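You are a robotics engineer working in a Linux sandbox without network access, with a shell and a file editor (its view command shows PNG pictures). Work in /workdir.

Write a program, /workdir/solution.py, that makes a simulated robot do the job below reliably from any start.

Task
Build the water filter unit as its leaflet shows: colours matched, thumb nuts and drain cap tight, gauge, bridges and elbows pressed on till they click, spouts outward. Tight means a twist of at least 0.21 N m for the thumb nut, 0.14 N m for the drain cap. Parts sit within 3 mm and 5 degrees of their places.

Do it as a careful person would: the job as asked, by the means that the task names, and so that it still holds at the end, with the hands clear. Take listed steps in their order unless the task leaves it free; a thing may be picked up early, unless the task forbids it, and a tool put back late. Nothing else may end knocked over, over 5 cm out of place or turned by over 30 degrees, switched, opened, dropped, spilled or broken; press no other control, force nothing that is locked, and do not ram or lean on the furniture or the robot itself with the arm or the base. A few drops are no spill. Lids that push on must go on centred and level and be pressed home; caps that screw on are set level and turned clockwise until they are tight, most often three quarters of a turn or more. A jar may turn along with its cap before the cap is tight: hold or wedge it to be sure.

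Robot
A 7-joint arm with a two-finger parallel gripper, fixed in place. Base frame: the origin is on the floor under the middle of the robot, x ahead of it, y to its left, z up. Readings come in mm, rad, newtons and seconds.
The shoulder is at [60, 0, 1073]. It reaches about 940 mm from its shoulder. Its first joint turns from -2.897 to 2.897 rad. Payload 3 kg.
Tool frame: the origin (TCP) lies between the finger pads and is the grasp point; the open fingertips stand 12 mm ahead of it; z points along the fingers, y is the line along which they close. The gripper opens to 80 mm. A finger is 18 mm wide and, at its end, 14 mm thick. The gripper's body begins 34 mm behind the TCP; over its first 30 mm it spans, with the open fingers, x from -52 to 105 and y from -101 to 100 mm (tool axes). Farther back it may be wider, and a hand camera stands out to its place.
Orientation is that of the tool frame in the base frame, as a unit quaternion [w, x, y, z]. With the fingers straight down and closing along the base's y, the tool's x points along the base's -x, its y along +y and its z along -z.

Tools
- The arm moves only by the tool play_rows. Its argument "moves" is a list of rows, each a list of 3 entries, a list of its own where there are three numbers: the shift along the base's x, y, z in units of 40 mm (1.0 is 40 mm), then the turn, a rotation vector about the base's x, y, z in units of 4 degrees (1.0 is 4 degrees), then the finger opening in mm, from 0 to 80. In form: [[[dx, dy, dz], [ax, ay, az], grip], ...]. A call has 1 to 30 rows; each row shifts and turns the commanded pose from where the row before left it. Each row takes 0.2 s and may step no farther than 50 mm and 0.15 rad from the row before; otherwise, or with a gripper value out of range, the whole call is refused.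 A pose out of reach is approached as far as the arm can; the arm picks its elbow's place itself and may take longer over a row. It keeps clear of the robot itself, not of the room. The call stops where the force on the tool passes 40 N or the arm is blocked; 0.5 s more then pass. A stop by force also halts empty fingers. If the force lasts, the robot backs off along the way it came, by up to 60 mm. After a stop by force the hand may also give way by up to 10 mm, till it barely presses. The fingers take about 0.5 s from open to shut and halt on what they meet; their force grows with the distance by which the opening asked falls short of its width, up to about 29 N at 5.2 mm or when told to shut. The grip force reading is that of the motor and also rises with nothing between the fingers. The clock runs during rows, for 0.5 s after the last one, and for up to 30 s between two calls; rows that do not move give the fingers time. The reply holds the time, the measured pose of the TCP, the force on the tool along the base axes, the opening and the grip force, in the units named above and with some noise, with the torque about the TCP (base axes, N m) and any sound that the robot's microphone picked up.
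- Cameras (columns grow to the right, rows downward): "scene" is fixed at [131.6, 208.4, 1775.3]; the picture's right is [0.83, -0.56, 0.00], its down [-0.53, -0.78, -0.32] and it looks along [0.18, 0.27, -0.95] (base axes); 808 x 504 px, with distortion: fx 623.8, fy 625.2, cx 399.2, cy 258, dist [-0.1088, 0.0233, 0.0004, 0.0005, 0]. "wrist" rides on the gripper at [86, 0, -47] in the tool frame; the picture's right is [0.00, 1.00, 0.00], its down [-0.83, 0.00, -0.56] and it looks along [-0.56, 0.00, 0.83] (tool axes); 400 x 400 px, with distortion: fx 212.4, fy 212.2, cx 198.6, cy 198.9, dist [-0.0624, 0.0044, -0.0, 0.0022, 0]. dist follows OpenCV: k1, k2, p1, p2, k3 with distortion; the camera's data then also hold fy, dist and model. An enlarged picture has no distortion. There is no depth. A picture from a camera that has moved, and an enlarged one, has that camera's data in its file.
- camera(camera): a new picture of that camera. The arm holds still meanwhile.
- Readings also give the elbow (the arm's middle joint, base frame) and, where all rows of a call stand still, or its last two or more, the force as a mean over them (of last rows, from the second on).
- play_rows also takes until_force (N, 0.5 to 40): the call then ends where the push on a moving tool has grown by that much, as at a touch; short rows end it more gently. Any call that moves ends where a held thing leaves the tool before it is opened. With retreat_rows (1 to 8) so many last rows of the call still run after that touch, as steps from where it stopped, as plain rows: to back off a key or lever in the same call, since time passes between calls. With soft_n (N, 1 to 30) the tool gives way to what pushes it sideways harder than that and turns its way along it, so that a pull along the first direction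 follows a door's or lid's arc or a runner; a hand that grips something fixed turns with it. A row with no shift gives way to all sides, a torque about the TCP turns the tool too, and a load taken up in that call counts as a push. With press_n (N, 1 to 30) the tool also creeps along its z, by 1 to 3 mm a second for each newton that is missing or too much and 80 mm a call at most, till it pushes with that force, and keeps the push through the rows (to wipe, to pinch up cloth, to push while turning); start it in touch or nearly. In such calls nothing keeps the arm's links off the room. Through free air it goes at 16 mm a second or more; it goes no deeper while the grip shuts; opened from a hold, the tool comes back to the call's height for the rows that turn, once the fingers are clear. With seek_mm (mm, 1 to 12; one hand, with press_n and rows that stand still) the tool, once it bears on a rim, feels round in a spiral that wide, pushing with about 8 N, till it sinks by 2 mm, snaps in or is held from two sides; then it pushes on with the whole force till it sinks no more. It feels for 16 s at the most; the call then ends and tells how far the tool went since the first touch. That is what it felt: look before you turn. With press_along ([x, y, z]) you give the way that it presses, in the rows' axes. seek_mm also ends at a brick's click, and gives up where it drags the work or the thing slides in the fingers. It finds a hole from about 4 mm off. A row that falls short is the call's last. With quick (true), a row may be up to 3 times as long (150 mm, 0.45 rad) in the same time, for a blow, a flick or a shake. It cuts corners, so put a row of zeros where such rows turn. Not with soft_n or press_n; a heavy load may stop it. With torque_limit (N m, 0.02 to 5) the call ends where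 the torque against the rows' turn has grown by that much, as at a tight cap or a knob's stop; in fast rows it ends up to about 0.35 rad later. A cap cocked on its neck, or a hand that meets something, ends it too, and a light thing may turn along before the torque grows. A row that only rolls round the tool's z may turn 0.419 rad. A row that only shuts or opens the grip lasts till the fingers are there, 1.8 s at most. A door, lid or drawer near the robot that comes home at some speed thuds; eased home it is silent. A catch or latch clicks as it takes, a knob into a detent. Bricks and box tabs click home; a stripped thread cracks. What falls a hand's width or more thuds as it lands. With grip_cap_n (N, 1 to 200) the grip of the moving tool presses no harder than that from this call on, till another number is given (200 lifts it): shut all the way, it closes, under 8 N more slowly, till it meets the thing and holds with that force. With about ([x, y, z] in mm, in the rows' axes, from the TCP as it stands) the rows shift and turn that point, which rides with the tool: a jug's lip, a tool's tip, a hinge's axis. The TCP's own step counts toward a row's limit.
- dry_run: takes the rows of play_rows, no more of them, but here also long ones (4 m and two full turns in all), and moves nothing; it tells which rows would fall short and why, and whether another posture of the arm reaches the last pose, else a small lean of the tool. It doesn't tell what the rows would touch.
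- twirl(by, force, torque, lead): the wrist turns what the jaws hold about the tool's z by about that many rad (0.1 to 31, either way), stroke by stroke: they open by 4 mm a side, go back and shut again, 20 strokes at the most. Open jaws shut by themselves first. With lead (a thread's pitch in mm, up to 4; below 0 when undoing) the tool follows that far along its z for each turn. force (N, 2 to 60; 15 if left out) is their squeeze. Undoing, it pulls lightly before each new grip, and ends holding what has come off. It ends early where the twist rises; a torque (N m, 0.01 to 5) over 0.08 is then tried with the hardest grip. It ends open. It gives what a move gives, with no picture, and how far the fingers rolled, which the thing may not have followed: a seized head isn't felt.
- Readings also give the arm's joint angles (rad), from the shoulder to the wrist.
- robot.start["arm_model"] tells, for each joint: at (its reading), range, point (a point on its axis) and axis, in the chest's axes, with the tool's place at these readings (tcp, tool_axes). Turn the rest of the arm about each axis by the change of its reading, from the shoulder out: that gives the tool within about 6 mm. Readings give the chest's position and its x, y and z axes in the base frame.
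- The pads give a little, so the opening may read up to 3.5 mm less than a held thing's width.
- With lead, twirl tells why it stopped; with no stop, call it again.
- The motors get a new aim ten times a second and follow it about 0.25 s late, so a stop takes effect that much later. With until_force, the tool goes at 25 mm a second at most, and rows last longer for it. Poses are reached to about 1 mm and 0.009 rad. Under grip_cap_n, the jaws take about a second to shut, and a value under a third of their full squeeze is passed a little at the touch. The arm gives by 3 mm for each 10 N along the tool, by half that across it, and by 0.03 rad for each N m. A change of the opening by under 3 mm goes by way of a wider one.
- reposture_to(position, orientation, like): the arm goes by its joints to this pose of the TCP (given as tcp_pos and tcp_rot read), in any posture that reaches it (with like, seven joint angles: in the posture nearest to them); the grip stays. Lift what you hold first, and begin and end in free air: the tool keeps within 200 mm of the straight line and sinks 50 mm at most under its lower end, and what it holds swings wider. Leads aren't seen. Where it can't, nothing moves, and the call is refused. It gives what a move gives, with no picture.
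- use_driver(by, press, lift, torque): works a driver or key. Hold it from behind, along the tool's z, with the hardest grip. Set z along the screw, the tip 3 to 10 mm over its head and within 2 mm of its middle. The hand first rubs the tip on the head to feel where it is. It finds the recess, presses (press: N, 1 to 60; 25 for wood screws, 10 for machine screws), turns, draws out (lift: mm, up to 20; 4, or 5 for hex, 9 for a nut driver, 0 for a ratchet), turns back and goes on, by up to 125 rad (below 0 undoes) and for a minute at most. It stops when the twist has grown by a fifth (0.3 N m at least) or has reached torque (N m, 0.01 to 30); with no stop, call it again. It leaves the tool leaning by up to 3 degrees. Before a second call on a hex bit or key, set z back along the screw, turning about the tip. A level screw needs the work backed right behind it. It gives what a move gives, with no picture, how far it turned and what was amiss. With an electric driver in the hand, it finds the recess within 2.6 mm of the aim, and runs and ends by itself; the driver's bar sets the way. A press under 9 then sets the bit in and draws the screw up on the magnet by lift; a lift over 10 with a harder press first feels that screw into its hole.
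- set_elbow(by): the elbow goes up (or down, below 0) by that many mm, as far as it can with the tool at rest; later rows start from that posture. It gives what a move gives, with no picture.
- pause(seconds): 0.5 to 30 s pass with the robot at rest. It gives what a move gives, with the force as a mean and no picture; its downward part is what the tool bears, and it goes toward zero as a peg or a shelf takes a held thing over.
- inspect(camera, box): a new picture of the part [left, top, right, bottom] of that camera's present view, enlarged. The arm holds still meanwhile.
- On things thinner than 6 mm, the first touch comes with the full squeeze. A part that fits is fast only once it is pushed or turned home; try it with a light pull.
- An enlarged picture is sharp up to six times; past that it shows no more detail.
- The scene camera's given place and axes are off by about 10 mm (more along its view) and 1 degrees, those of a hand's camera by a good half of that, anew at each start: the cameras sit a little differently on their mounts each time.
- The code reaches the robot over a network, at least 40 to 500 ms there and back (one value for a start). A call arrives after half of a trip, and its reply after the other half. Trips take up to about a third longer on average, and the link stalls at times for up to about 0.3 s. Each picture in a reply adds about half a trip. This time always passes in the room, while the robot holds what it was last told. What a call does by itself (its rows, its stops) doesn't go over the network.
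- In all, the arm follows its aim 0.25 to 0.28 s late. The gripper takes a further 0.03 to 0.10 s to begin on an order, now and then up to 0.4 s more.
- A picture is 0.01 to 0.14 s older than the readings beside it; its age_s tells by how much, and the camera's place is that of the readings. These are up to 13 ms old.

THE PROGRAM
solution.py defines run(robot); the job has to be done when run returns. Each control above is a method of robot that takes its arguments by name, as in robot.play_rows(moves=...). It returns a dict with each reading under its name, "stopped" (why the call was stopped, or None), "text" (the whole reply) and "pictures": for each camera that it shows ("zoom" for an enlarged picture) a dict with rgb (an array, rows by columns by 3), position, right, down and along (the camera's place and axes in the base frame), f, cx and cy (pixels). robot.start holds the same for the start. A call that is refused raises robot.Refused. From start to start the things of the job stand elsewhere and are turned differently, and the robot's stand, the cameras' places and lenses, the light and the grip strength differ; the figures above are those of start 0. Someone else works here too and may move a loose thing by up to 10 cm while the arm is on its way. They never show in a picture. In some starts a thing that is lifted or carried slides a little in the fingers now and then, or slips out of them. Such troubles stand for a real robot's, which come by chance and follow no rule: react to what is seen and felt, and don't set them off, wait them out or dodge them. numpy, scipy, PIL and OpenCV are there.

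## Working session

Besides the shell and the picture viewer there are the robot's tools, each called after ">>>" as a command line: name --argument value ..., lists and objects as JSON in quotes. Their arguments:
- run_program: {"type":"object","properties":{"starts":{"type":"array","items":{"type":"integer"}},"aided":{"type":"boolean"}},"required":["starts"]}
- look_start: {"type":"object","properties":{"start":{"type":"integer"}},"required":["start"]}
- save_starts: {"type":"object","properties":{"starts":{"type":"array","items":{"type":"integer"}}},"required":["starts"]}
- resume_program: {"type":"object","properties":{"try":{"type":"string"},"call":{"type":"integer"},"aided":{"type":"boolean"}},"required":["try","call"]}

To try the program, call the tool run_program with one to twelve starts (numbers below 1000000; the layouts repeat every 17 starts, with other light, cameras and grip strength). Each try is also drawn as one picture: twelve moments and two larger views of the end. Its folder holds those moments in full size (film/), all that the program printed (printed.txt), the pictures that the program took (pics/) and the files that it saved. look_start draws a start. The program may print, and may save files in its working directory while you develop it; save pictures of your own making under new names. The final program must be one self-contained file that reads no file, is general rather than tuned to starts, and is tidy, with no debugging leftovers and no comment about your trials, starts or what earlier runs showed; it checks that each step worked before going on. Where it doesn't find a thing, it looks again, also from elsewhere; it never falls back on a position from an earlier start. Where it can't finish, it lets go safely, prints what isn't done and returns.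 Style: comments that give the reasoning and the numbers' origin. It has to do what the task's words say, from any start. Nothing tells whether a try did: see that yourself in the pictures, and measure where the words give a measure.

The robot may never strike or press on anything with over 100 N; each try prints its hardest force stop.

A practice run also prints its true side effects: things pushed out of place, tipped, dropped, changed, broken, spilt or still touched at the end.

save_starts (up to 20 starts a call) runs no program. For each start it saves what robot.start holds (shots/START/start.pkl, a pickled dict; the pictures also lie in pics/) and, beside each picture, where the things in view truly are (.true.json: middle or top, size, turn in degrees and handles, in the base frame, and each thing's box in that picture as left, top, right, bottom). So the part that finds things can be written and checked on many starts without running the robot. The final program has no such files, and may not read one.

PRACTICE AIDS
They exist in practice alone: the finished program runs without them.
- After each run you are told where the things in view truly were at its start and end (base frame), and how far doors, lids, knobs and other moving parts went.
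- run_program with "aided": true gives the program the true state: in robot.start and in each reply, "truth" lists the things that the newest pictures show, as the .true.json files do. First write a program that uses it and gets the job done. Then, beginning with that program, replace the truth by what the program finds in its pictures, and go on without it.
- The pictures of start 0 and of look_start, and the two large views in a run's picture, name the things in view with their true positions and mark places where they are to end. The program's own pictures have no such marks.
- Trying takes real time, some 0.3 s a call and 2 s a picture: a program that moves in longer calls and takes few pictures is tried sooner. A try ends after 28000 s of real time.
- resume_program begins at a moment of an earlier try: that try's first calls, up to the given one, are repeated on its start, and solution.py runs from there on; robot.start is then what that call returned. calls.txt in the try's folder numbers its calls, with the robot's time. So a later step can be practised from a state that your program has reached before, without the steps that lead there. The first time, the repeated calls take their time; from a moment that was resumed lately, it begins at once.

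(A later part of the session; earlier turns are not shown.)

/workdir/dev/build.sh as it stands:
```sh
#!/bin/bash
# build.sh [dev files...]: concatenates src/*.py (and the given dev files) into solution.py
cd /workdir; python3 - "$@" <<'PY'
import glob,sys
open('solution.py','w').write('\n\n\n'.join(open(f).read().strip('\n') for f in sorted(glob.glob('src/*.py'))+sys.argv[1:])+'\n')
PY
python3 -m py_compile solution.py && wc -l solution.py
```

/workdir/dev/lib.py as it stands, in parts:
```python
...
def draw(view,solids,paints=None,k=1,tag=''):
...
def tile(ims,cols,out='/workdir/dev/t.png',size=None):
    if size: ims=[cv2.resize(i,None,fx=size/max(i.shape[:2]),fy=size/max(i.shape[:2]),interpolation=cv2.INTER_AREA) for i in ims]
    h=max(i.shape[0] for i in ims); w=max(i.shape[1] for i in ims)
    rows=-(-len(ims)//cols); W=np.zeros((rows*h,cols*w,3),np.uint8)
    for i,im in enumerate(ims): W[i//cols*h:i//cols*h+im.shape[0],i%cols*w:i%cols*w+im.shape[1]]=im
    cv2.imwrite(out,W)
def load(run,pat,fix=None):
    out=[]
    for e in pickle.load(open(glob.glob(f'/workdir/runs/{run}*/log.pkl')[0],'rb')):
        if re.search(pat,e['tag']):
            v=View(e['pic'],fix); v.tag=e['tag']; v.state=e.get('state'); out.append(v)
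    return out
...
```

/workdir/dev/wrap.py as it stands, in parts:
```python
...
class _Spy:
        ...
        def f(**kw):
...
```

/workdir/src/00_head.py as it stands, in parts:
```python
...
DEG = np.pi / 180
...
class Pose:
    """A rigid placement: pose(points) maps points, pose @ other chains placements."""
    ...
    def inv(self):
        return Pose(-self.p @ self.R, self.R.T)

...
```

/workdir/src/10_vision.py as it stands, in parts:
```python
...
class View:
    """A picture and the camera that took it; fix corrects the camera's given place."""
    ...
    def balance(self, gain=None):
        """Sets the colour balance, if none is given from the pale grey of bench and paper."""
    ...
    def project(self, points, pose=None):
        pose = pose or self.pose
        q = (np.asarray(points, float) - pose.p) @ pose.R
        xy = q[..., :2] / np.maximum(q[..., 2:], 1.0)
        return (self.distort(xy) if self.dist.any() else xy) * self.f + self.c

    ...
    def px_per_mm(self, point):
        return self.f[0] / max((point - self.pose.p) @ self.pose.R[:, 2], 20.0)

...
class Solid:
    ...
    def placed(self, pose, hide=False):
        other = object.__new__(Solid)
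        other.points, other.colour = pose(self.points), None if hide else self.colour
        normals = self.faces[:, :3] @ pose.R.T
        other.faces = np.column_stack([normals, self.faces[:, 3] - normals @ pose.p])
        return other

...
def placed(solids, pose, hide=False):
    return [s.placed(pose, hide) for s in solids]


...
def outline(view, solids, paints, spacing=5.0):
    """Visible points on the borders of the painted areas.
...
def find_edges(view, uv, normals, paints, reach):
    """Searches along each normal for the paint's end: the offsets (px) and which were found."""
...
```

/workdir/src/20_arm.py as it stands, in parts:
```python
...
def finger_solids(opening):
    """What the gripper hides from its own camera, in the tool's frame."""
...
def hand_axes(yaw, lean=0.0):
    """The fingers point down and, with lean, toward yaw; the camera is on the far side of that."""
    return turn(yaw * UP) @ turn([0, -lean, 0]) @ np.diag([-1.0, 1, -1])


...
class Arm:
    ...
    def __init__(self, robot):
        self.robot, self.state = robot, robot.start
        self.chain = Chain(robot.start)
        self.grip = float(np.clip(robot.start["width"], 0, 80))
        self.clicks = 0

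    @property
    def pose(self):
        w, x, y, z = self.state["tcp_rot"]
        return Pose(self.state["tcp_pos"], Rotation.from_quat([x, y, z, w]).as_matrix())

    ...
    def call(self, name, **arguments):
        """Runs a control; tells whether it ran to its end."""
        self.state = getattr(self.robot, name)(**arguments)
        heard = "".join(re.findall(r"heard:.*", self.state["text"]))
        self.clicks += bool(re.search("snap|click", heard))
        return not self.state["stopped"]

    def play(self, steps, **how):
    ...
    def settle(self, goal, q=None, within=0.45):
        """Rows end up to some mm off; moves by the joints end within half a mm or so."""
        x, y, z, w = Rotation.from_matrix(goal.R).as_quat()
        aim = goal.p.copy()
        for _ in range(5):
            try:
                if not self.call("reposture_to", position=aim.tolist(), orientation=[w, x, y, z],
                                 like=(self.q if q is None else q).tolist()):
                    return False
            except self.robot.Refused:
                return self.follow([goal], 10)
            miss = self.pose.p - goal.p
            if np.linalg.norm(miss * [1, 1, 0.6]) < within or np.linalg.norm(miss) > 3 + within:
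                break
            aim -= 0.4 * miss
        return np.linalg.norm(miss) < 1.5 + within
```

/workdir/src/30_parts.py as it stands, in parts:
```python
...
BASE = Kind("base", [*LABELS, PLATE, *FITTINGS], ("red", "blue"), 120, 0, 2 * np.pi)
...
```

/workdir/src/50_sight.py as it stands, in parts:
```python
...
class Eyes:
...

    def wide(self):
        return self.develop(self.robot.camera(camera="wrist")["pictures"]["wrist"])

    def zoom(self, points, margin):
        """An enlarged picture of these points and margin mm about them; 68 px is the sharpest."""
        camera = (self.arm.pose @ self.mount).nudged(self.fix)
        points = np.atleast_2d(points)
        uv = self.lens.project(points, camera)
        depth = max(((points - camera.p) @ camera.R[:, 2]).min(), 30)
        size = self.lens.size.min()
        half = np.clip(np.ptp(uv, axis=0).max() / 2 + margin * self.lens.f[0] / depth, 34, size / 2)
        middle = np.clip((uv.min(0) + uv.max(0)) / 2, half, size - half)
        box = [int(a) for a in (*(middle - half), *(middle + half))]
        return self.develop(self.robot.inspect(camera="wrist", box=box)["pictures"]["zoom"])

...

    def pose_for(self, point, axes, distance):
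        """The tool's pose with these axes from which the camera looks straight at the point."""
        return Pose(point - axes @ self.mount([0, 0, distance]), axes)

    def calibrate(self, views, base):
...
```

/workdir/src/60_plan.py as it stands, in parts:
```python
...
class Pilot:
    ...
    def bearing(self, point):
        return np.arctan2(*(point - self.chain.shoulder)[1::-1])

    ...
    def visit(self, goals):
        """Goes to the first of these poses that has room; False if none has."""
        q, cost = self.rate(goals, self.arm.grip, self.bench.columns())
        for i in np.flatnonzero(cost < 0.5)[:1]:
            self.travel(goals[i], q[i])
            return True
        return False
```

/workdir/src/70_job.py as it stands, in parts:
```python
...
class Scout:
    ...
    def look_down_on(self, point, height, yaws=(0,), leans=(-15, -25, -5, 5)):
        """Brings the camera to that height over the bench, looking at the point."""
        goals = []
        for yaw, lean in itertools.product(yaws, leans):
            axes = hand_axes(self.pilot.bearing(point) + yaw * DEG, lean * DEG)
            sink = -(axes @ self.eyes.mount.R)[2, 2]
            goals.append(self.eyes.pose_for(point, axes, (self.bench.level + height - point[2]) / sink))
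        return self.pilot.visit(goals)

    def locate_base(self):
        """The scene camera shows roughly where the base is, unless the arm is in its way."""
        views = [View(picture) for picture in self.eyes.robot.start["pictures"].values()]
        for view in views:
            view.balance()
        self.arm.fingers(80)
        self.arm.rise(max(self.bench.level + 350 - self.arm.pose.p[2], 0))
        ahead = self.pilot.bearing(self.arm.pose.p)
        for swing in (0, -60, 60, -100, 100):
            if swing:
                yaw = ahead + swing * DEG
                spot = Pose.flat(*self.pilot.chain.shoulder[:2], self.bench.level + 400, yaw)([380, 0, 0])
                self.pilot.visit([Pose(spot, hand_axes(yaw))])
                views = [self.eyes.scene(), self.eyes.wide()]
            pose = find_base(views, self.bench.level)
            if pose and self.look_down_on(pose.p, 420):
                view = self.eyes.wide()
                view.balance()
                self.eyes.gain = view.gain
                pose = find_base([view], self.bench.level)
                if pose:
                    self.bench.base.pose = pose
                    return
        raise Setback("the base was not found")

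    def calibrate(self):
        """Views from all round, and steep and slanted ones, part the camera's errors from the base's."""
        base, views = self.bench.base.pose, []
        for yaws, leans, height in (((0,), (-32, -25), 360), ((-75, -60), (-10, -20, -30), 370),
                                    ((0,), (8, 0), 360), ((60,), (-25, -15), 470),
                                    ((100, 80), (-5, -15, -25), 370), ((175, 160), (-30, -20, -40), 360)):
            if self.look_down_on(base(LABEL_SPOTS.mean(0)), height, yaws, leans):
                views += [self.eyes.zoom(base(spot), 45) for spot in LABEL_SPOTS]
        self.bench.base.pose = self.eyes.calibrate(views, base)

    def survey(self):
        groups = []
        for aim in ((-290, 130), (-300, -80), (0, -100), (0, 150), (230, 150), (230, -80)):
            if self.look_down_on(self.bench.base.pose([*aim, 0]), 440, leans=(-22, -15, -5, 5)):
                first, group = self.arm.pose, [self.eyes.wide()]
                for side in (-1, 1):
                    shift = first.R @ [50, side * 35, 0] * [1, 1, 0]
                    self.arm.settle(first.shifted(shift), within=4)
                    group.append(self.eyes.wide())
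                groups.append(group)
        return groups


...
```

>>> run_program --starts '[8,2]' --aided true

```text
start 8: the program ran to its end; ended at 92 s after 67 calls; force stops 0; side effects: none; picture: runs/016_start8/film.png
truly, at the start (base frame, mm): filter base middle [274.0, 582.0, 841.0], turned 0.0 degrees; sediment cartridge middle [459.0, 747.0, 814.0], turned 12.0 degrees; carbon cartridge middle [37.0, 441.0, 814.0], turned -121.0 degrees; membrane cartridge middle [513.0, 643.0, 814.0], turned 88.0 degrees; mineral cartridge middle [20.0, 641.0, 814.0], turned 140.0 degrees; seal ring middle [129.0, 408.0, 744.0], turned 24.0 degrees; seal ring middle [252.0, 715.0, 744.0], turned -162.0 degrees; seal ring middle [-58.0, 502.0, 744.0], turned 152.0 degrees; seal ring middle [68.0, 372.0, 744.0], turned 172.0 degrees; filter head middle [327.0, 466.0, 757.0], turned 3.0 degrees; pressure gauge middle [468.0, 380.0, 754.0], turned 84.0 degrees; drain cap middle [529.0, 746.0, 749.0], turned 2.0 degrees; thumb nut middle [421.0, 680.0, 748.0], turned -15.0 degrees; thumb nut middle [542.0, 572.0, 748.0], turned -2.0 degrees; bridge pipe middle [79.0, 534.0, 755.0], turned 99.0 degrees; bridge pipe middle [126.0, 473.0, 755.0], turned -76.0 degrees
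truly, at the end (base frame, mm): filter base middle [274.0, 582.0, 841.0], turned 0.0 degrees; sediment cartridge middle [459.0, 747.0, 814.0], turned 12.0 degrees; carbon cartridge middle [37.0, 441.0, 814.0], turned -121.0 degrees; membrane cartridge middle [513.0, 643.0, 814.0], turned 88.0 degrees; mineral cartridge middle [20.0, 641.0, 814.0], turned 140.0 degrees; seal ring middle [129.0, 408.0, 744.0], turned 24.0 degrees; seal ring middle [252.0, 715.0, 744.0], turned -162.0 degrees; seal ring middle [-58.0, 502.0, 744.0], turned 152.0 degrees; seal ring middle [68.0, 372.0, 744.0], turned 172.0 degrees; filter head middle [327.0, 466.0, 757.0], turned 3.0 degrees; pressure gauge middle [468.0, 380.0, 754.0], turned 84.0 degrees; drain cap middle [529.0, 746.0, 749.0], turned 2.0 degrees; thumb nut middle [421.0, 680.0, 748.0], turned -15.0 degrees; thumb nut middle [542.0, 572.0, 748.0], turned -2.0 degrees; bridge pipe middle [79.0, 534.0, 755.0], turned 99.0 degrees; bridge pipe middle [126.0, 473.0, 755.0], turned -76.0 degrees
[282.14 578.96 739.6 ] -1.6413495237635944
[274.13 582.11 739.87] 0.2154171844104031 [ 3.6  -3.84 -0.68  0.    0.   -0.  ] [-0.33 -1.13 -0.58] [ 85.69  -0.33 -47.64]
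cpu 3 s, calls 68, pictures 28

start 2: the program ran to its end; ended at 69 s after 66 calls; force stops 0; side effects: none; picture: runs/016_start2/film.png
truly, at the start (base frame, mm): filter base middle [567.0, 268.0, 841.0], turned -45.0 degrees; sediment cartridge middle [700.0, 306.0, 814.0], turned -45.0 degrees; carbon cartridge middle [380.0, 425.0, 814.0], turned 30.0 degrees; membrane cartridge middle [803.0, 148.0, 814.0], turned 140.0 degrees; mineral cartridge middle [480.0, 491.0, 814.0], turned -175.0 degrees; seal ring middle [266.0, 274.0, 744.0], turned -171.0 degrees; seal ring middle [517.0, 21.0, 744.0], turned -68.0 degrees; seal ring middle [320.0, 342.0, 744.0], turned -146.0 degrees; seal ring middle [244.0, 377.0, 744.0], turned 80.0 degrees; filter head middle [520.0, 155.0, 757.0], turned -45.0 degrees; pressure gauge middle [895.0, 273.0, 754.0], turned -167.0 degrees; drain cap middle [642.0, 336.0, 749.0], turned -138.0 degrees; thumb nut middle [704.0, 127.0, 748.0], turned -50.0 degrees; thumb nut middle [821.0, 218.0, 748.0], turned -60.0 degrees; bridge pipe middle [338.0, 264.0, 755.0], turned -89.0 degrees; bridge pipe middle [500.0, 83.0, 755.0], turned 49.0 degrees
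truly, at the end (base frame, mm): filter base middle [567.0, 268.0, 841.0], turned -45.0 degrees; sediment cartridge middle [700.0, 306.0, 814.0], turned -45.0 degrees; carbon cartridge middle [380.0, 425.0, 814.0], turned 30.0 degrees; membrane cartridge middle [803.0, 148.0, 814.0], turned 140.0 degrees; mineral cartridge middle [480.0, 491.0, 814.0], turned -175.0 degrees; seal ring middle [266.0, 274.0, 744.0], turned -171.0 degrees; seal ring middle [517.0, 21.0, 744.0], turned -68.0 degrees; seal ring middle [320.0, 342.0, 744.0], turned -146.0 degrees; seal ring middle [244.0, 377.0, 744.0], turned 80.0 degrees; filter head middle [520.0, 155.0, 757.0], turned -45.0 degrees; pressure gauge middle [895.0, 273.0, 754.0], turned -167.0 degrees; drain cap middle [642.0, 336.0, 749.0], turned -138.0 degrees; thumb nut middle [704.0, 127.0, 748.0], turned -50.0 degrees; thumb nut middle [821.0, 218.0, 748.0], turned -60.0 degrees; bridge pipe middle [338.0, 264.0, 755.0], turned -89.0 degrees; bridge pipe middle [500.0, 83.0, 755.0], turned 49.0 degrees
[569.17 259.74 739.6 ] -45.19646150806237
[566.52 267.52 737.97] -45.31090448549014 [4.04 3.17 1.25 0.01 0.01 0.  ] [ 0.86  0.89 -0.47] [ 85.48   0.01 -47.45]
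cpu 3 s, calls 67, pictures 28
```

```bash
cd /workdir && cat >> dev/lib.py <<'EOF'
def tp(st):
    w,x,y,z=st['tcp_rot']; return Pose(st['tcp_pos'],Rotation.from_quat([x,y,z,w]).as_matrix())
def getlog(run):
    return pickle.load(open(sorted(glob.glob(f'/workdir/runs/{run}/log.pkl'))[-1],'rb'))
def unpack(p): return {**p,'rgb':cv2.imdecode(p['rgb'],1)}
def shots(L,pat='.',cal=None):
    """Views of the calls whose stack matches pat; cal = dict(fix, offset, gain)."""
    out=[]; st=None
    for i,(name,kw,r,where) in enumerate(L['calls']):
        if 'tcp_pos' in r: st=r
        if r.get('pictures') and re.search(pat,' '.join(where)):
            for cam,p in r['pictures'].items():
                p=unpack(p); hand=kw.get('camera',cam)=='wrist'
                if cal and hand: p['position']=p['position']-cal['offset']
                v=View(p,cal['fix'] if cal and hand else None); v.tool=tp(st); v.state=st; v.i=i; v.tag='%d %s'%(i,' '.join(where[1:3])); v.age=p.get('age_s'); v.truth=r.get('truth')
                if hand: v.hiders=placed(finger_solids(st['width']),v.tool,hide=True)
                v.balance(cal['gain'] if cal and hand else None); out.append(v)
    return out
EOF
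cat > dev/c2.py <<'EOF'
exec(open('/workdir/dev/lib.py').read())
L=getlog(sys.argv[1]); cal=L['survey']; B=Pose(*cal['base'])
ims=[]
for v in shots(L,'calibrate',cal):
    S=placed(BASE.solids,B); 
    try:
        P,N,C=outline(v,S+v.hiders,['red','blue']); uv=v.project(P); o,f=find_edges(v,uv,N,C,5)
        d=np.linalg.lstsq(np.column_stack([N[f],np.ones(f.sum())]),o[f]/v.px_per_mm(P.mean(0)),rcond=None)[0]
    except Exception as e: d=None
    print(v.tag,v.age,B.inv()(v.tool.p),np.degrees(v.tool.inv().tilt).round(),(v.tool.inv()@v.given).p,d)
    ims.append(draw(v,S+v.hiders,['red','blue'],tag=v.tag))
tile(ims,6,size=260)
EOF
python3 dev/c2.py 016_start2;  python3 dev/c2.py 016_start8 >/tmp/o; cat /tmp/o; python3 dev/c2.py 016_start2 >/dev/null
```

```text
9 calibrate run 0.068 [-71.66 -34.08 310.33] 170.0 [ 85.68   0.34 -46.95] [ 0.07 -0.01 -0.11]
10 calibrate run 0.075 [-71.66 -34.08 310.33] 170.0 [ 85.53   0.21 -46.98] [ 0.11  0.5  -0.05]
13 calibrate run 0.086 [ -59.24 -238.37  326.43] 172.0 [ 85.56  -0.54 -47.8 ] [-0.3  -0.86  0.  ]
14 calibrate run 0.083 [ -59.24 -238.37  326.43] 172.0 [ 85.43  -0.27 -47.78] [ 0.73 -0.33 -0.06]
17 calibrate run 0.081 [ 18.5  -47.88 392.93] 155.0 [ 85.4    0.12 -47.32] [ 0.12  0.   -0.16]
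18 calibrate run 0.088 [ 18.5  -47.88 392.93] 155.0 [ 85.44   0.12 -47.41] [-0.01 -0.24 -0.07]
22 calibrate run 0.069 [119.23 -53.98 317.33] 175.0 [ 85.45   0.08 -47.68] [ 0.01  0.65 -0.1 ]
23 calibrate run 0.066 [119.23 -53.98 317.33] 175.0 [ 85.37   0.03 -47.68] [-0.06  0.16 -0.15]
9 calibrate run 0.107 [-71.03 -26.75 309.33] 170.0 [ 85.63  -0.39 -47.39] [ 0.02  0.03 -0.08]
10 calibrate run 0.092 [-71.03 -26.75 309.33] 170.0 [ 85.73  -0.4  -47.37] [-0.07 -0.05 -0.05]
13 calibrate run 0.112 [ -74.3  -231.94  324.63] 172.0 [ 85.64  -0.27 -47.94] [ 0.09 -0.02 -0.02]
14 calibrate run 0.087 [ -74.3  -231.94  324.63] 172.0 [ 85.64  -0.27 -47.94] [-0.05 -0.01 -0.01]
17 calibrate run 0.086 [ 14.29 -48.77 390.63] 155.0 [ 85.69  -0.39 -47.79] [ 0.09 -0.01 -0.15]
18 calibrate run 0.098 [ 14.29 -48.77 390.63] 155.0 [ 85.69  -0.39 -47.79] [-0.07 -0.01 -0.05]
22 calibrate run 0.113 [116.44 -62.35 315.63] 175.0 [ 85.78  -0.27 -47.45] [ 0.02  0.11 -0.11]
23 calibrate run 0.088 [116.44 -62.35 315.63] 175.0 [ 85.78  -0.27 -47.45] [-0.02 -0.05 -0.15]
```

View /workdir/dev/t.png

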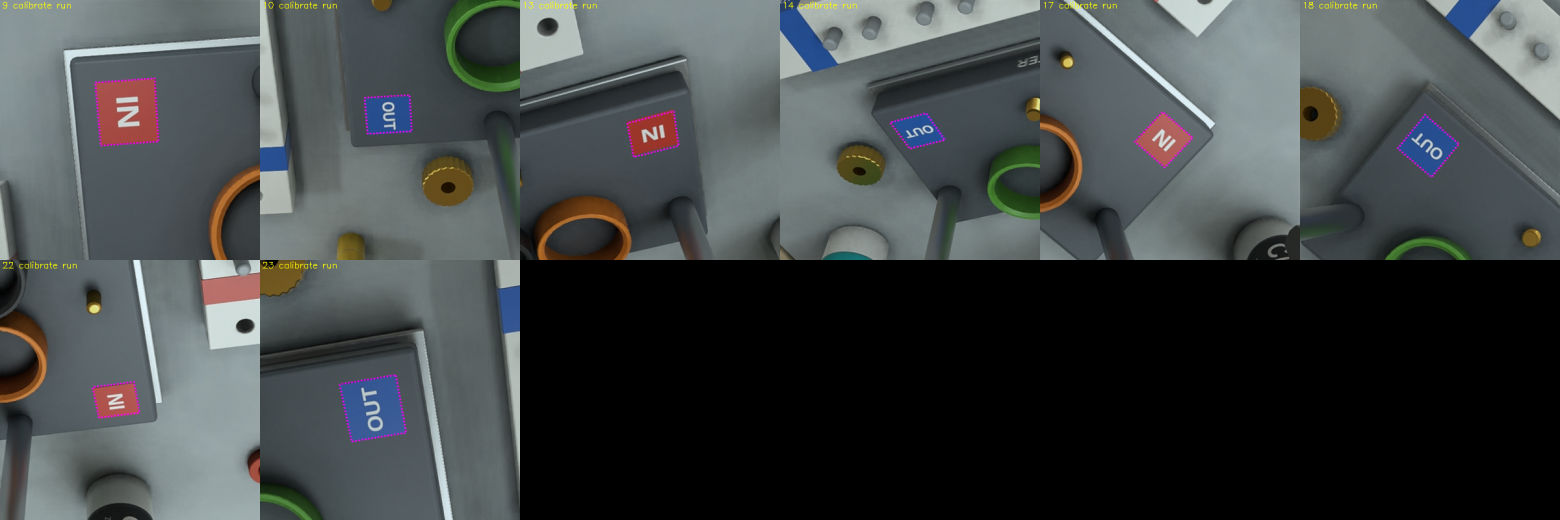

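```bash
cd /workdir && python3 - <<'EOF'
def sub(f,a,b):
    s=open(f).read(); assert s.count(a)==1,(f,a,s.count(a)); open(f,'w').write(s.replace(a,b))
sub('src/20_arm.py','''        self.clicks = 0
''','''        self.clicks, self.at_rest = 0, False
''')
sub('src/20_arm.py','''        return not self.state["stopped"]
''','''        self.at_rest = name == "pause"
        return not self.state["stopped"]

    def rest(self):
        """The arm still creeps by some tenths of a mm when a move returns."""
        if not self.at_rest:
            self.call("pause", seconds=0.5)
''')
sub('src/20_arm.py','''            miss = self.pose.p - goal.p
            if np''','''            if within < 1:
                self.rest()
            miss = self.pose.p - goal.p
            if np''')
sub('src/50_sight.py','''    def wide(self):
''','''    def wide(self):
        self.arm.rest()
''')
sub('src/50_sight.py','''        camera = (self.arm.pose @''','''        self.arm.rest()
        camera = (self.arm.pose @''')
sub('src/50_sight.py','''    def pose_for(self, point, axes, distance):
        """The tool's pose with these axes from which the camera looks straight at the point."""
        return Pose(point - axes @ self.mount([0, 0, distance]), axes)
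''','''    def pose_for(self, point, axes, z):
        """The tool's pose with these axes and at the level z whose camera looks straight at the point."""
        along = axes @ self.mount.R[:, 2]
        place = point - axes @ self.mount.p
        return Pose(place + along * (z - place[2]) / along[2], axes)
''')
sub('src/70_job.py','''        """Brings the camera to that height over the bench, looking at the point."""
        goals = []
        for yaw, lean in itertools.product(yaws, leans):
            axes = hand_axes(self.pilot.bearing(point) + yaw * DEG, lean * DEG)
            sink = -(axes @ self.eyes.mount.R)[2, 2]
            goals.append(self.eyes.pose_for(point, axes, (self.bench.level + height - point[2]) / sink))
        return self.pilot.visit(goals)
''','''        """Brings the hand to that height over the bench, its camera looking at the point.

        Yaws count in degrees from the arm's own direction; the first that can be reached is taken.
        """
        return self.pilot.visit([
            self.eyes.pose_for(point, hand_axes(self.pilot.bearing(point) + yaw * DEG, lean * DEG),
                               self.bench.level + height) for yaw, lean in itertools.product(yaws, leans)])
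''')
sub('src/70_job.py','self.look_down_on(pose.p, 420)','self.look_down_on(pose.p, 350)')
sub('src/70_job.py','''(((0,), (-32, -25), 360), ((-75, -60), (-10, -20, -30), 370),
                                    ((0,), (8, 0), 360), ((60,), (-25, -15), 470),
                                    ((100, 80), (-5, -15, -25), 370), ((175, 160), (-30, -20, -40), 360)):''','''(((0,), (-34, -25, -15), 315), ((-75, -60), (-10, -20, -30), 315),
                                    ((0,), (10, 0), 315), ((50,), (-25, -15, -5), 420),
                                    ((100, 80), (0, -12, -25), 315), ((175, 160), (-20, -30, -40), 315)):''')
sub('src/70_job.py','[*aim, 0]), 440, leans','[*aim, 0]), 370, leans')
EOF
dev/build.sh dev/wrap.py
```

```text
964 solution.py
```

>>> run_program --starts '[0,1,2,3,4,5]' --aided true

```text
start 0: the program ran to its end; ended at 115 s after 99 calls; force stops 0; side effects: none; picture: runs/017_start0/film.png
truly, at the start (base frame, mm): filter base middle [412.0, 435.0, 841.0], turned -48.0 degrees; sediment cartridge middle [754.0, 416.0, 814.0], turned 11.0 degrees; carbon cartridge middle [222.0, 319.0, 814.0], turned 159.0 degrees; membrane cartridge middle [605.0, 299.0, 814.0], turned -23.0 degrees; mineral cartridge middle [146.0, 598.0, 814.0], turned 109.0 degrees; seal ring middle [351.0, 679.0, 744.0], turned -45.0 degrees; seal ring middle [272.0, 599.0, 744.0], turned 171.0 degrees; seal ring middle [392.0, 654.0, 744.0], turned 47.0 degrees; seal ring middle [54.0, 622.0, 744.0], turned -137.0 degrees; filter head middle [302.0, 382.0, 757.0], turned -46.0 degrees; pressure gauge middle [440.0, 163.0, 754.0], turned 30.0 degrees; drain cap middle [429.0, 90.0, 749.0], turned -68.0 degrees; thumb nut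 middle [565.0, 447.0, 748.0], turned 112.0 degrees; thumb nut middle [513.0, 199.0, 748.0], turned -30.0 degrees; bridge pipe middle [91.0, 452.0, 755.0], turned -54.0 degrees; bridge pipe middle [532.0, 514.0, 755.0], turned 162.0 degrees
truly, at the end (base frame, mm): filter base middle [412.0, 435.0, 841.0], turned -48.0 degrees; sediment cartridge middle [754.0, 416.0, 814.0], turned 11.0 degrees; carbon cartridge middle [222.0, 319.0, 814.0], turned 159.0 degrees; membrane cartridge middle [605.0, 299.0, 814.0], turned -23.0 degrees; mineral cartridge middle [146.0, 598.0, 814.0], turned 109.0 degrees; seal ring middle [351.0, 679.0, 744.0], turned -45.0 degrees; seal ring middle [272.0, 599.0, 744.0], turned 171.0 degrees; seal ring middle [392.0, 654.0, 744.0], turned 47.0 degrees; seal ring middle [54.0, 622.0, 744.0], turned -137.0 degrees; filter head middle [302.0, 382.0, 757.0], turned -46.0 degrees; pressure gauge middle [440.0, 163.0, 754.0], turned 30.0 degrees; drain cap middle [429.0, 90.0, 749.0], turned -68.0 degrees; thumb nut middle [565.0, 447.0, 748.0], turned 112.0 degrees; thumb nut middle [513.0, 199.0, 748.0], turned -30.0 degrees; bridge pipe middle [91.0, 452.0, 755.0], turned -54.0 degrees; bridge pipe middle [532.0, 514.0, 755.0], turned 162.0 degrees
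[409.48 428.58 739.6 ] -48.38695141184676
[411.77 434.79 739.63] -48.10200392988393 [ 0.87  3.05 -0.91 -0.   -0.   -0.  ] [ 0.71 -0.72  0.04] [ 85.79  -0.   -46.92]
cpu 4 s, calls 100, pictures 32

start 1: the program ran to its end; ended at 109 s after 98 calls; force stops 0; side effects: none; picture: runs/017_start1/film.png
truly, at the start (base frame, mm): filter base middle [487.0, 340.0, 841.0], turned -46.0 degrees; sediment cartridge middle [654.0, 361.0, 814.0], turned 166.0 degrees; carbon cartridge middle [419.0, 713.0, 814.0], turned -45.0 degrees; membrane cartridge middle [583.0, 425.0, 814.0], turned -174.0 degrees; mineral cartridge middle [307.0, 593.0, 814.0], turned 147.0 degrees; seal ring middle [195.0, 346.0, 744.0], turned 145.0 degrees; seal ring middle [447.0, 541.0, 744.0], turned 146.0 degrees; seal ring middle [365.0, 525.0, 744.0], turned -149.0 degrees; seal ring middle [304.0, 466.0, 744.0], turned -107.0 degrees; filter head middle [355.0, 316.0, 757.0], turned -44.0 degrees; pressure gauge middle [627.0, 175.0, 754.0], turned -151.0 degrees; drain cap middle [467.0, 98.0, 749.0], turned 155.0 degrees; thumb nut middle [723.0, 321.0, 748.0], turned -99.0 degrees; thumb nut middle [814.0, 337.0, 748.0], turned 77.0 degrees; bridge pipe middle [176.0, 418.0, 755.0], turned 151.0 degrees; bridge pipe middle [256.0, 301.0, 755.0], turned 56.0 degrees
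truly, at the end (base frame, mm): filter base middle [487.0, 340.0, 841.0], turned -46.0 degrees; sediment cartridge middle [654.0, 361.0, 814.0], turned 166.0 degrees; carbon cartridge middle [419.0, 713.0, 814.0], turned -45.0 degrees; membrane cartridge middle [583.0, 425.0, 814.0], turned -174.0 degrees; mineral cartridge middle [307.0, 593.0, 814.0], turned 147.0 degrees; seal ring middle [195.0, 346.0, 744.0], turned 145.0 degrees; seal ring middle [447.0, 541.0, 744.0], turned 146.0 degrees; seal ring middle [365.0, 525.0, 744.0], turned -149.0 degrees; seal ring middle [304.0, 466.0, 744.0], turned -107.0 degrees; filter head middle [355.0, 316.0, 757.0], turned -44.0 degrees; pressure gauge middle [627.0, 175.0, 754.0], turned -151.0 degrees; drain cap middle [467.0, 98.0, 749.0], turned 155.0 degrees; thumb nut middle [723.0, 321.0, 748.0], turned -99.0 degrees; thumb nut middle [814.0, 337.0, 748.0], turned 77.0 degrees; bridge pipe middle [176.0, 418.0, 755.0], turned 151.0 degrees; bridge pipe middle [256.0, 301.0, 755.0], turned 56.0 degrees
[480.01 344.41 739.6 ] -46.521684976493454
[486.51 338.94 739.12] -46.33485434382556 [-3.73 -0.72 12.16 -0.   -0.01 -0.  ] [-0.96  0.12 -0.08] [ 85.65   0.01 -47.28]
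cpu 4 s, calls 99, pictures 32

start 2: the program ran to its end; ended at 106 s after 98 calls; force stops 0; side effects: none; picture: runs/017_start2/film.png
truly, at the start (base frame, mm): filter base middle [567.0, 268.0, 841.0], turned -45.0 degrees; sediment cartridge middle [700.0, 306.0, 814.0], turned -45.0 degrees; carbon cartridge middle [380.0, 425.0, 814.0], turned 30.0 degrees; membrane cartridge middle [803.0, 148.0, 814.0], turned 140.0 degrees; mineral cartridge middle [480.0, 491.0, 814.0], turned -175.0 degrees; seal ring middle [266.0, 274.0, 744.0], turned -171.0 degrees; seal ring middle [517.0, 21.0, 744.0], turned -68.0 degrees; seal ring middle [320.0, 342.0, 744.0], turned -146.0 degrees; seal ring middle [244.0, 377.0, 744.0], turned 80.0 degrees; filter head middle [520.0, 155.0, 757.0], turned -45.0 degrees; pressure gauge middle [895.0, 273.0, 754.0], turned -167.0 degrees; drain cap middle [642.0, 336.0, 749.0], turned -138.0 degrees; thumb nut middle [704.0, 127.0, 748.0], turned -50.0 degrees; thumb nut middle [821.0, 218.0, 748.0], turned -60.0 degrees; bridge pipe middle [338.0, 264.0, 755.0], turned -89.0 degrees; bridge pipe middle [500.0, 83.0, 755.0], turned 49.0 degrees
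truly, at the end (base frame, mm): filter base middle [567.0, 268.0, 841.0], turned -45.0 degrees; sediment cartridge middle [700.0, 306.0, 814.0], turned -45.0 degrees; carbon cartridge middle [380.0, 425.0, 814.0], turned 30.0 degrees; membrane cartridge middle [803.0, 148.0, 814.0], turned 140.0 degrees; mineral cartridge middle [480.0, 491.0, 814.0], turned -175.0 degrees; seal ring middle [266.0, 274.0, 744.0], turned -171.0 degrees; seal ring middle [517.0, 21.0, 744.0], turned -68.0 degrees; seal ring middle [320.0, 342.0, 744.0], turned -146.0 degrees; seal ring middle [244.0, 377.0, 744.0], turned 80.0 degrees; filter head middle [520.0, 155.0, 757.0], turned -45.0 degrees; pressure gauge middle [895.0, 273.0, 754.0], turned -167.0 degrees; drain cap middle [642.0, 336.0, 749.0], turned -138.0 degrees; thumb nut middle [704.0, 127.0, 748.0], turned -50.0 degrees; thumb nut middle [821.0, 218.0, 748.0], turned -60.0 degrees; bridge pipe middle [338.0, 264.0, 755.0], turned -89.0 degrees; bridge pipe middle [500.0, 83.0, 755.0], turned 49.0 degrees
[567.71 256.4  739.6 ] -46.71301996334869
[566.42 267.67 739.73] -44.83820424481218 [ 4.24  3.88 -0.09  0.01  0.01 -0.01] [ 0.69  0.97 -0.25] [ 85.69  -0.03 -47.25]
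cpu 4 s, calls 99, pictures 32

start 3: the program ran to its end; ended at 157 s after 99 calls; force stops 0; side effects: none; picture: runs/017_start3/film.png
truly, at the start (base frame, mm): filter base middle [534.0, 435.0, 841.0], turned -45.0 degrees; sediment cartridge middle [659.0, 522.0, 814.0], turned 2.0 degrees; carbon cartridge middle [221.0, 541.0, 814.0], turned -139.0 degrees; membrane cartridge middle [709.0, 450.0, 814.0], turned -90.0 degrees; mineral cartridge middle [454.0, 684.0, 814.0], turned -164.0 degrees; seal ring middle [371.0, 676.0, 744.0], turned 131.0 degrees; seal ring middle [379.0, 612.0, 744.0], turned -179.0 degrees; seal ring middle [340.0, 481.0, 744.0], turned -99.0 degrees; seal ring middle [325.0, 585.0, 744.0], turned -96.0 degrees; filter head middle [509.0, 301.0, 757.0], turned -43.0 degrees; pressure gauge middle [773.0, 373.0, 754.0], turned 47.0 degrees; drain cap middle [716.0, 284.0, 749.0], turned -137.0 degrees; thumb nut middle [794.0, 315.0, 748.0], turned 33.0 degrees; thumb nut middle [536.0, 151.0, 748.0], turned 77.0 degrees; bridge pipe middle [297.0, 386.0, 755.0], turned -176.0 degrees; bridge pipe middle [439.0, 259.0, 755.0], turned -113.0 degrees
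truly, at the end (base frame, mm): filter base middle [534.0, 435.0, 841.0], turned -45.0 degrees; sediment cartridge middle [659.0, 522.0, 814.0], turned 2.0 degrees; carbon cartridge middle [221.0, 541.0, 814.0], turned -139.0 degrees; membrane cartridge middle [709.0, 450.0, 814.0], turned -90.0 degrees; mineral cartridge middle [454.0, 684.0, 814.0], turned -164.0 degrees; seal ring middle [371.0, 676.0, 744.0], turned 131.0 degrees; seal ring middle [379.0, 612.0, 744.0], turned -179.0 degrees; seal ring middle [340.0, 481.0, 744.0], turned -99.0 degrees; seal ring middle [325.0, 585.0, 744.0], turned -96.0 degrees; filter head middle [509.0, 301.0, 757.0], turned -43.0 degrees; pressure gauge middle [773.0, 373.0, 754.0], turned 47.0 degrees; drain cap middle [716.0, 284.0, 749.0], turned -137.0 degrees; thumb nut middle [794.0, 315.0, 748.0], turned 33.0 degrees; thumb nut middle [536.0, 151.0, 748.0], turned 77.0 degrees; bridge pipe middle [297.0, 386.0, 755.0], turned -176.0 degrees; bridge pipe middle [439.0, 259.0, 755.0], turned -113.0 degrees
[535.28 438.35 739.6 ] -45.22345740849542
[534.58 434.27 740.11] -45.19345535244247 [-1.13 -5.71  3.56 -0.01 -0.    0.  ] [ 0.23  1.25 -0.46] [ 85.93  -0.07 -47.44]
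cpu 5 s, calls 100, pictures 32

start 4: the program ran to its end; ended at 120 s after 98 calls; force stops 0; side effects: none; picture: runs/017_start4/film.png
truly, at the start (base frame, mm): filter base middle [549.0, 335.0, 841.0], turned -44.0 degrees; sediment cartridge middle [775.0, 238.0, 814.0], turned -143.0 degrees; carbon cartridge middle [200.0, 452.0, 814.0], turned -13.0 degrees; membrane cartridge middle [657.0, 154.0, 814.0], turned 32.0 degrees; mineral cartridge middle [700.0, 379.0, 814.0], turned 44.0 degrees; seal ring middle [412.0, 491.0, 744.0], turned -107.0 degrees; seal ring middle [308.0, 570.0, 744.0], turned 64.0 degrees; seal ring middle [334.0, 253.0, 744.0], turned 39.0 degrees; seal ring middle [368.0, 444.0, 744.0], turned -19.0 degrees; filter head middle [458.0, 233.0, 757.0], turned -43.0 degrees; pressure gauge middle [760.0, 165.0, 754.0], turned -44.0 degrees; drain cap middle [389.0, 206.0, 749.0], turned 153.0 degrees; thumb nut middle [507.0, 67.0, 748.0], turned -81.0 degrees; thumb nut middle [852.0, 227.0, 748.0], turned 100.0 degrees; bridge pipe middle [578.0, 488.0, 755.0], turned 21.0 degrees; bridge pipe middle [471.0, 120.0, 755.0], turned 125.0 degrees
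truly, at the end (base frame, mm): filter base middle [549.0, 335.0, 841.0], turned -44.0 degrees; sediment cartridge middle [775.0, 238.0, 814.0], turned -143.0 degrees; carbon cartridge middle [200.0, 452.0, 814.0], turned -13.0 degrees; membrane cartridge middle [657.0, 154.0, 814.0], turned 32.0 degrees; mineral cartridge middle [700.0, 379.0, 814.0], turned 44.0 degrees; seal ring middle [412.0, 491.0, 744.0], turned -107.0 degrees; seal ring middle [308.0, 570.0, 744.0], turned 64.0 degrees; seal ring middle [334.0, 253.0, 744.0], turned 39.0 degrees; seal ring middle [368.0, 444.0, 744.0], turned -19.0 degrees; filter head middle [458.0, 233.0, 757.0], turned -43.0 degrees; pressure gauge middle [760.0, 165.0, 754.0], turned -44.0 degrees; drain cap middle [389.0, 206.0, 749.0], turned 153.0 degrees; thumb nut middle [507.0, 67.0, 748.0], turned -81.0 degrees; thumb nut middle [852.0, 227.0, 748.0], turned 100.0 degrees; bridge pipe middle [578.0, 488.0, 755.0], turned 21.0 degrees; bridge pipe middle [471.0, 120.0, 755.0], turned 125.0 degrees
[546.59 329.82 739.6 ] -44.43913681460651
[548.97 335.16 739.37] -44.27418156761669 [ 2.36  5.49  1.07  0.   -0.   -0.  ] [ 0.86 -0.8  -0.33] [ 85.78   0.01 -47.28]
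cpu 5 s, calls 99, pictures 32

start 5: the program ran to its end; ended at 113 s after 99 calls; force stops 0; side effects: none; picture: runs/017_start5/film.png
truly, at the start (base frame, mm): filter base middle [269.0, 627.0, 841.0], turned 4.0 degrees; sediment cartridge middle [521.0, 746.0, 814.0], turned 6.0 degrees; carbon cartridge middle [39.0, 647.0, 814.0], turned 4.0 degrees; membrane cartridge middle [530.0, 685.0, 814.0], turned 0.0 degrees; mineral cartridge middle [11.0, 796.0, 814.0], turned -10.0 degrees; seal ring middle [59.0, 709.0, 744.0], turned -41.0 degrees; seal ring middle [-62.0, 583.0, 744.0], turned 138.0 degrees; seal ring middle [248.0, 443.0, 744.0], turned 59.0 degrees; seal ring middle [15.0, 553.0, 744.0], turned -149.0 degrees; filter head middle [246.0, 518.0, 757.0], turned 0.0 degrees; pressure gauge middle [486.0, 514.0, 754.0], turned 16.0 degrees; drain cap middle [537.0, 457.0, 749.0], turned 171.0 degrees; thumb nut middle [320.0, 763.0, 748.0], turned 174.0 degrees; thumb nut middle [422.0, 738.0, 748.0], turned -2.0 degrees; bridge pipe middle [68.0, 448.0, 755.0], turned 89.0 degrees; bridge pipe middle [243.0, 765.0, 755.0], turned 178.0 degrees
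truly, at the end (base frame, mm): filter base middle [269.0, 627.0, 841.0], turned 4.0 degrees; sediment cartridge middle [521.0, 746.0, 814.0], turned 6.0 degrees; carbon cartridge middle [39.0, 647.0, 814.0], turned 4.0 degrees; membrane cartridge middle [530.0, 685.0, 814.0], turned 0.0 degrees; mineral cartridge middle [11.0, 796.0, 814.0], turned -10.0 degrees; seal ring middle [59.0, 709.0, 744.0], turned -41.0 degrees; seal ring middle [-62.0, 583.0, 744.0], turned 138.0 degrees; seal ring middle [248.0, 443.0, 744.0], turned 59.0 degrees; seal ring middle [15.0, 553.0, 744.0], turned -149.0 degrees; filter head middle [246.0, 518.0, 757.0], turned 0.0 degrees; pressure gauge middle [486.0, 514.0, 754.0], turned 16.0 degrees; drain cap middle [537.0, 457.0, 749.0], turned 171.0 degrees; thumb nut middle [320.0, 763.0, 748.0], turned 174.0 degrees; thumb nut middle [422.0, 738.0, 748.0], turned -2.0 degrees; bridge pipe middle [68.0, 448.0, 755.0], turned 89.0 degrees; bridge pipe middle [243.0, 765.0, 755.0], turned 178.0 degrees
[267.37 629.61 739.6 ] 3.862082788110231
[268.07 626.64 740.07] 3.982908842129325 [ -1.19  -1.29 -10.25   0.01  -0.    -0.  ] [ 0.55 -0.69 -0.12] [ 85.73  -0.1  -47.29]
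cpu 5 s, calls 100, pictures 32
```

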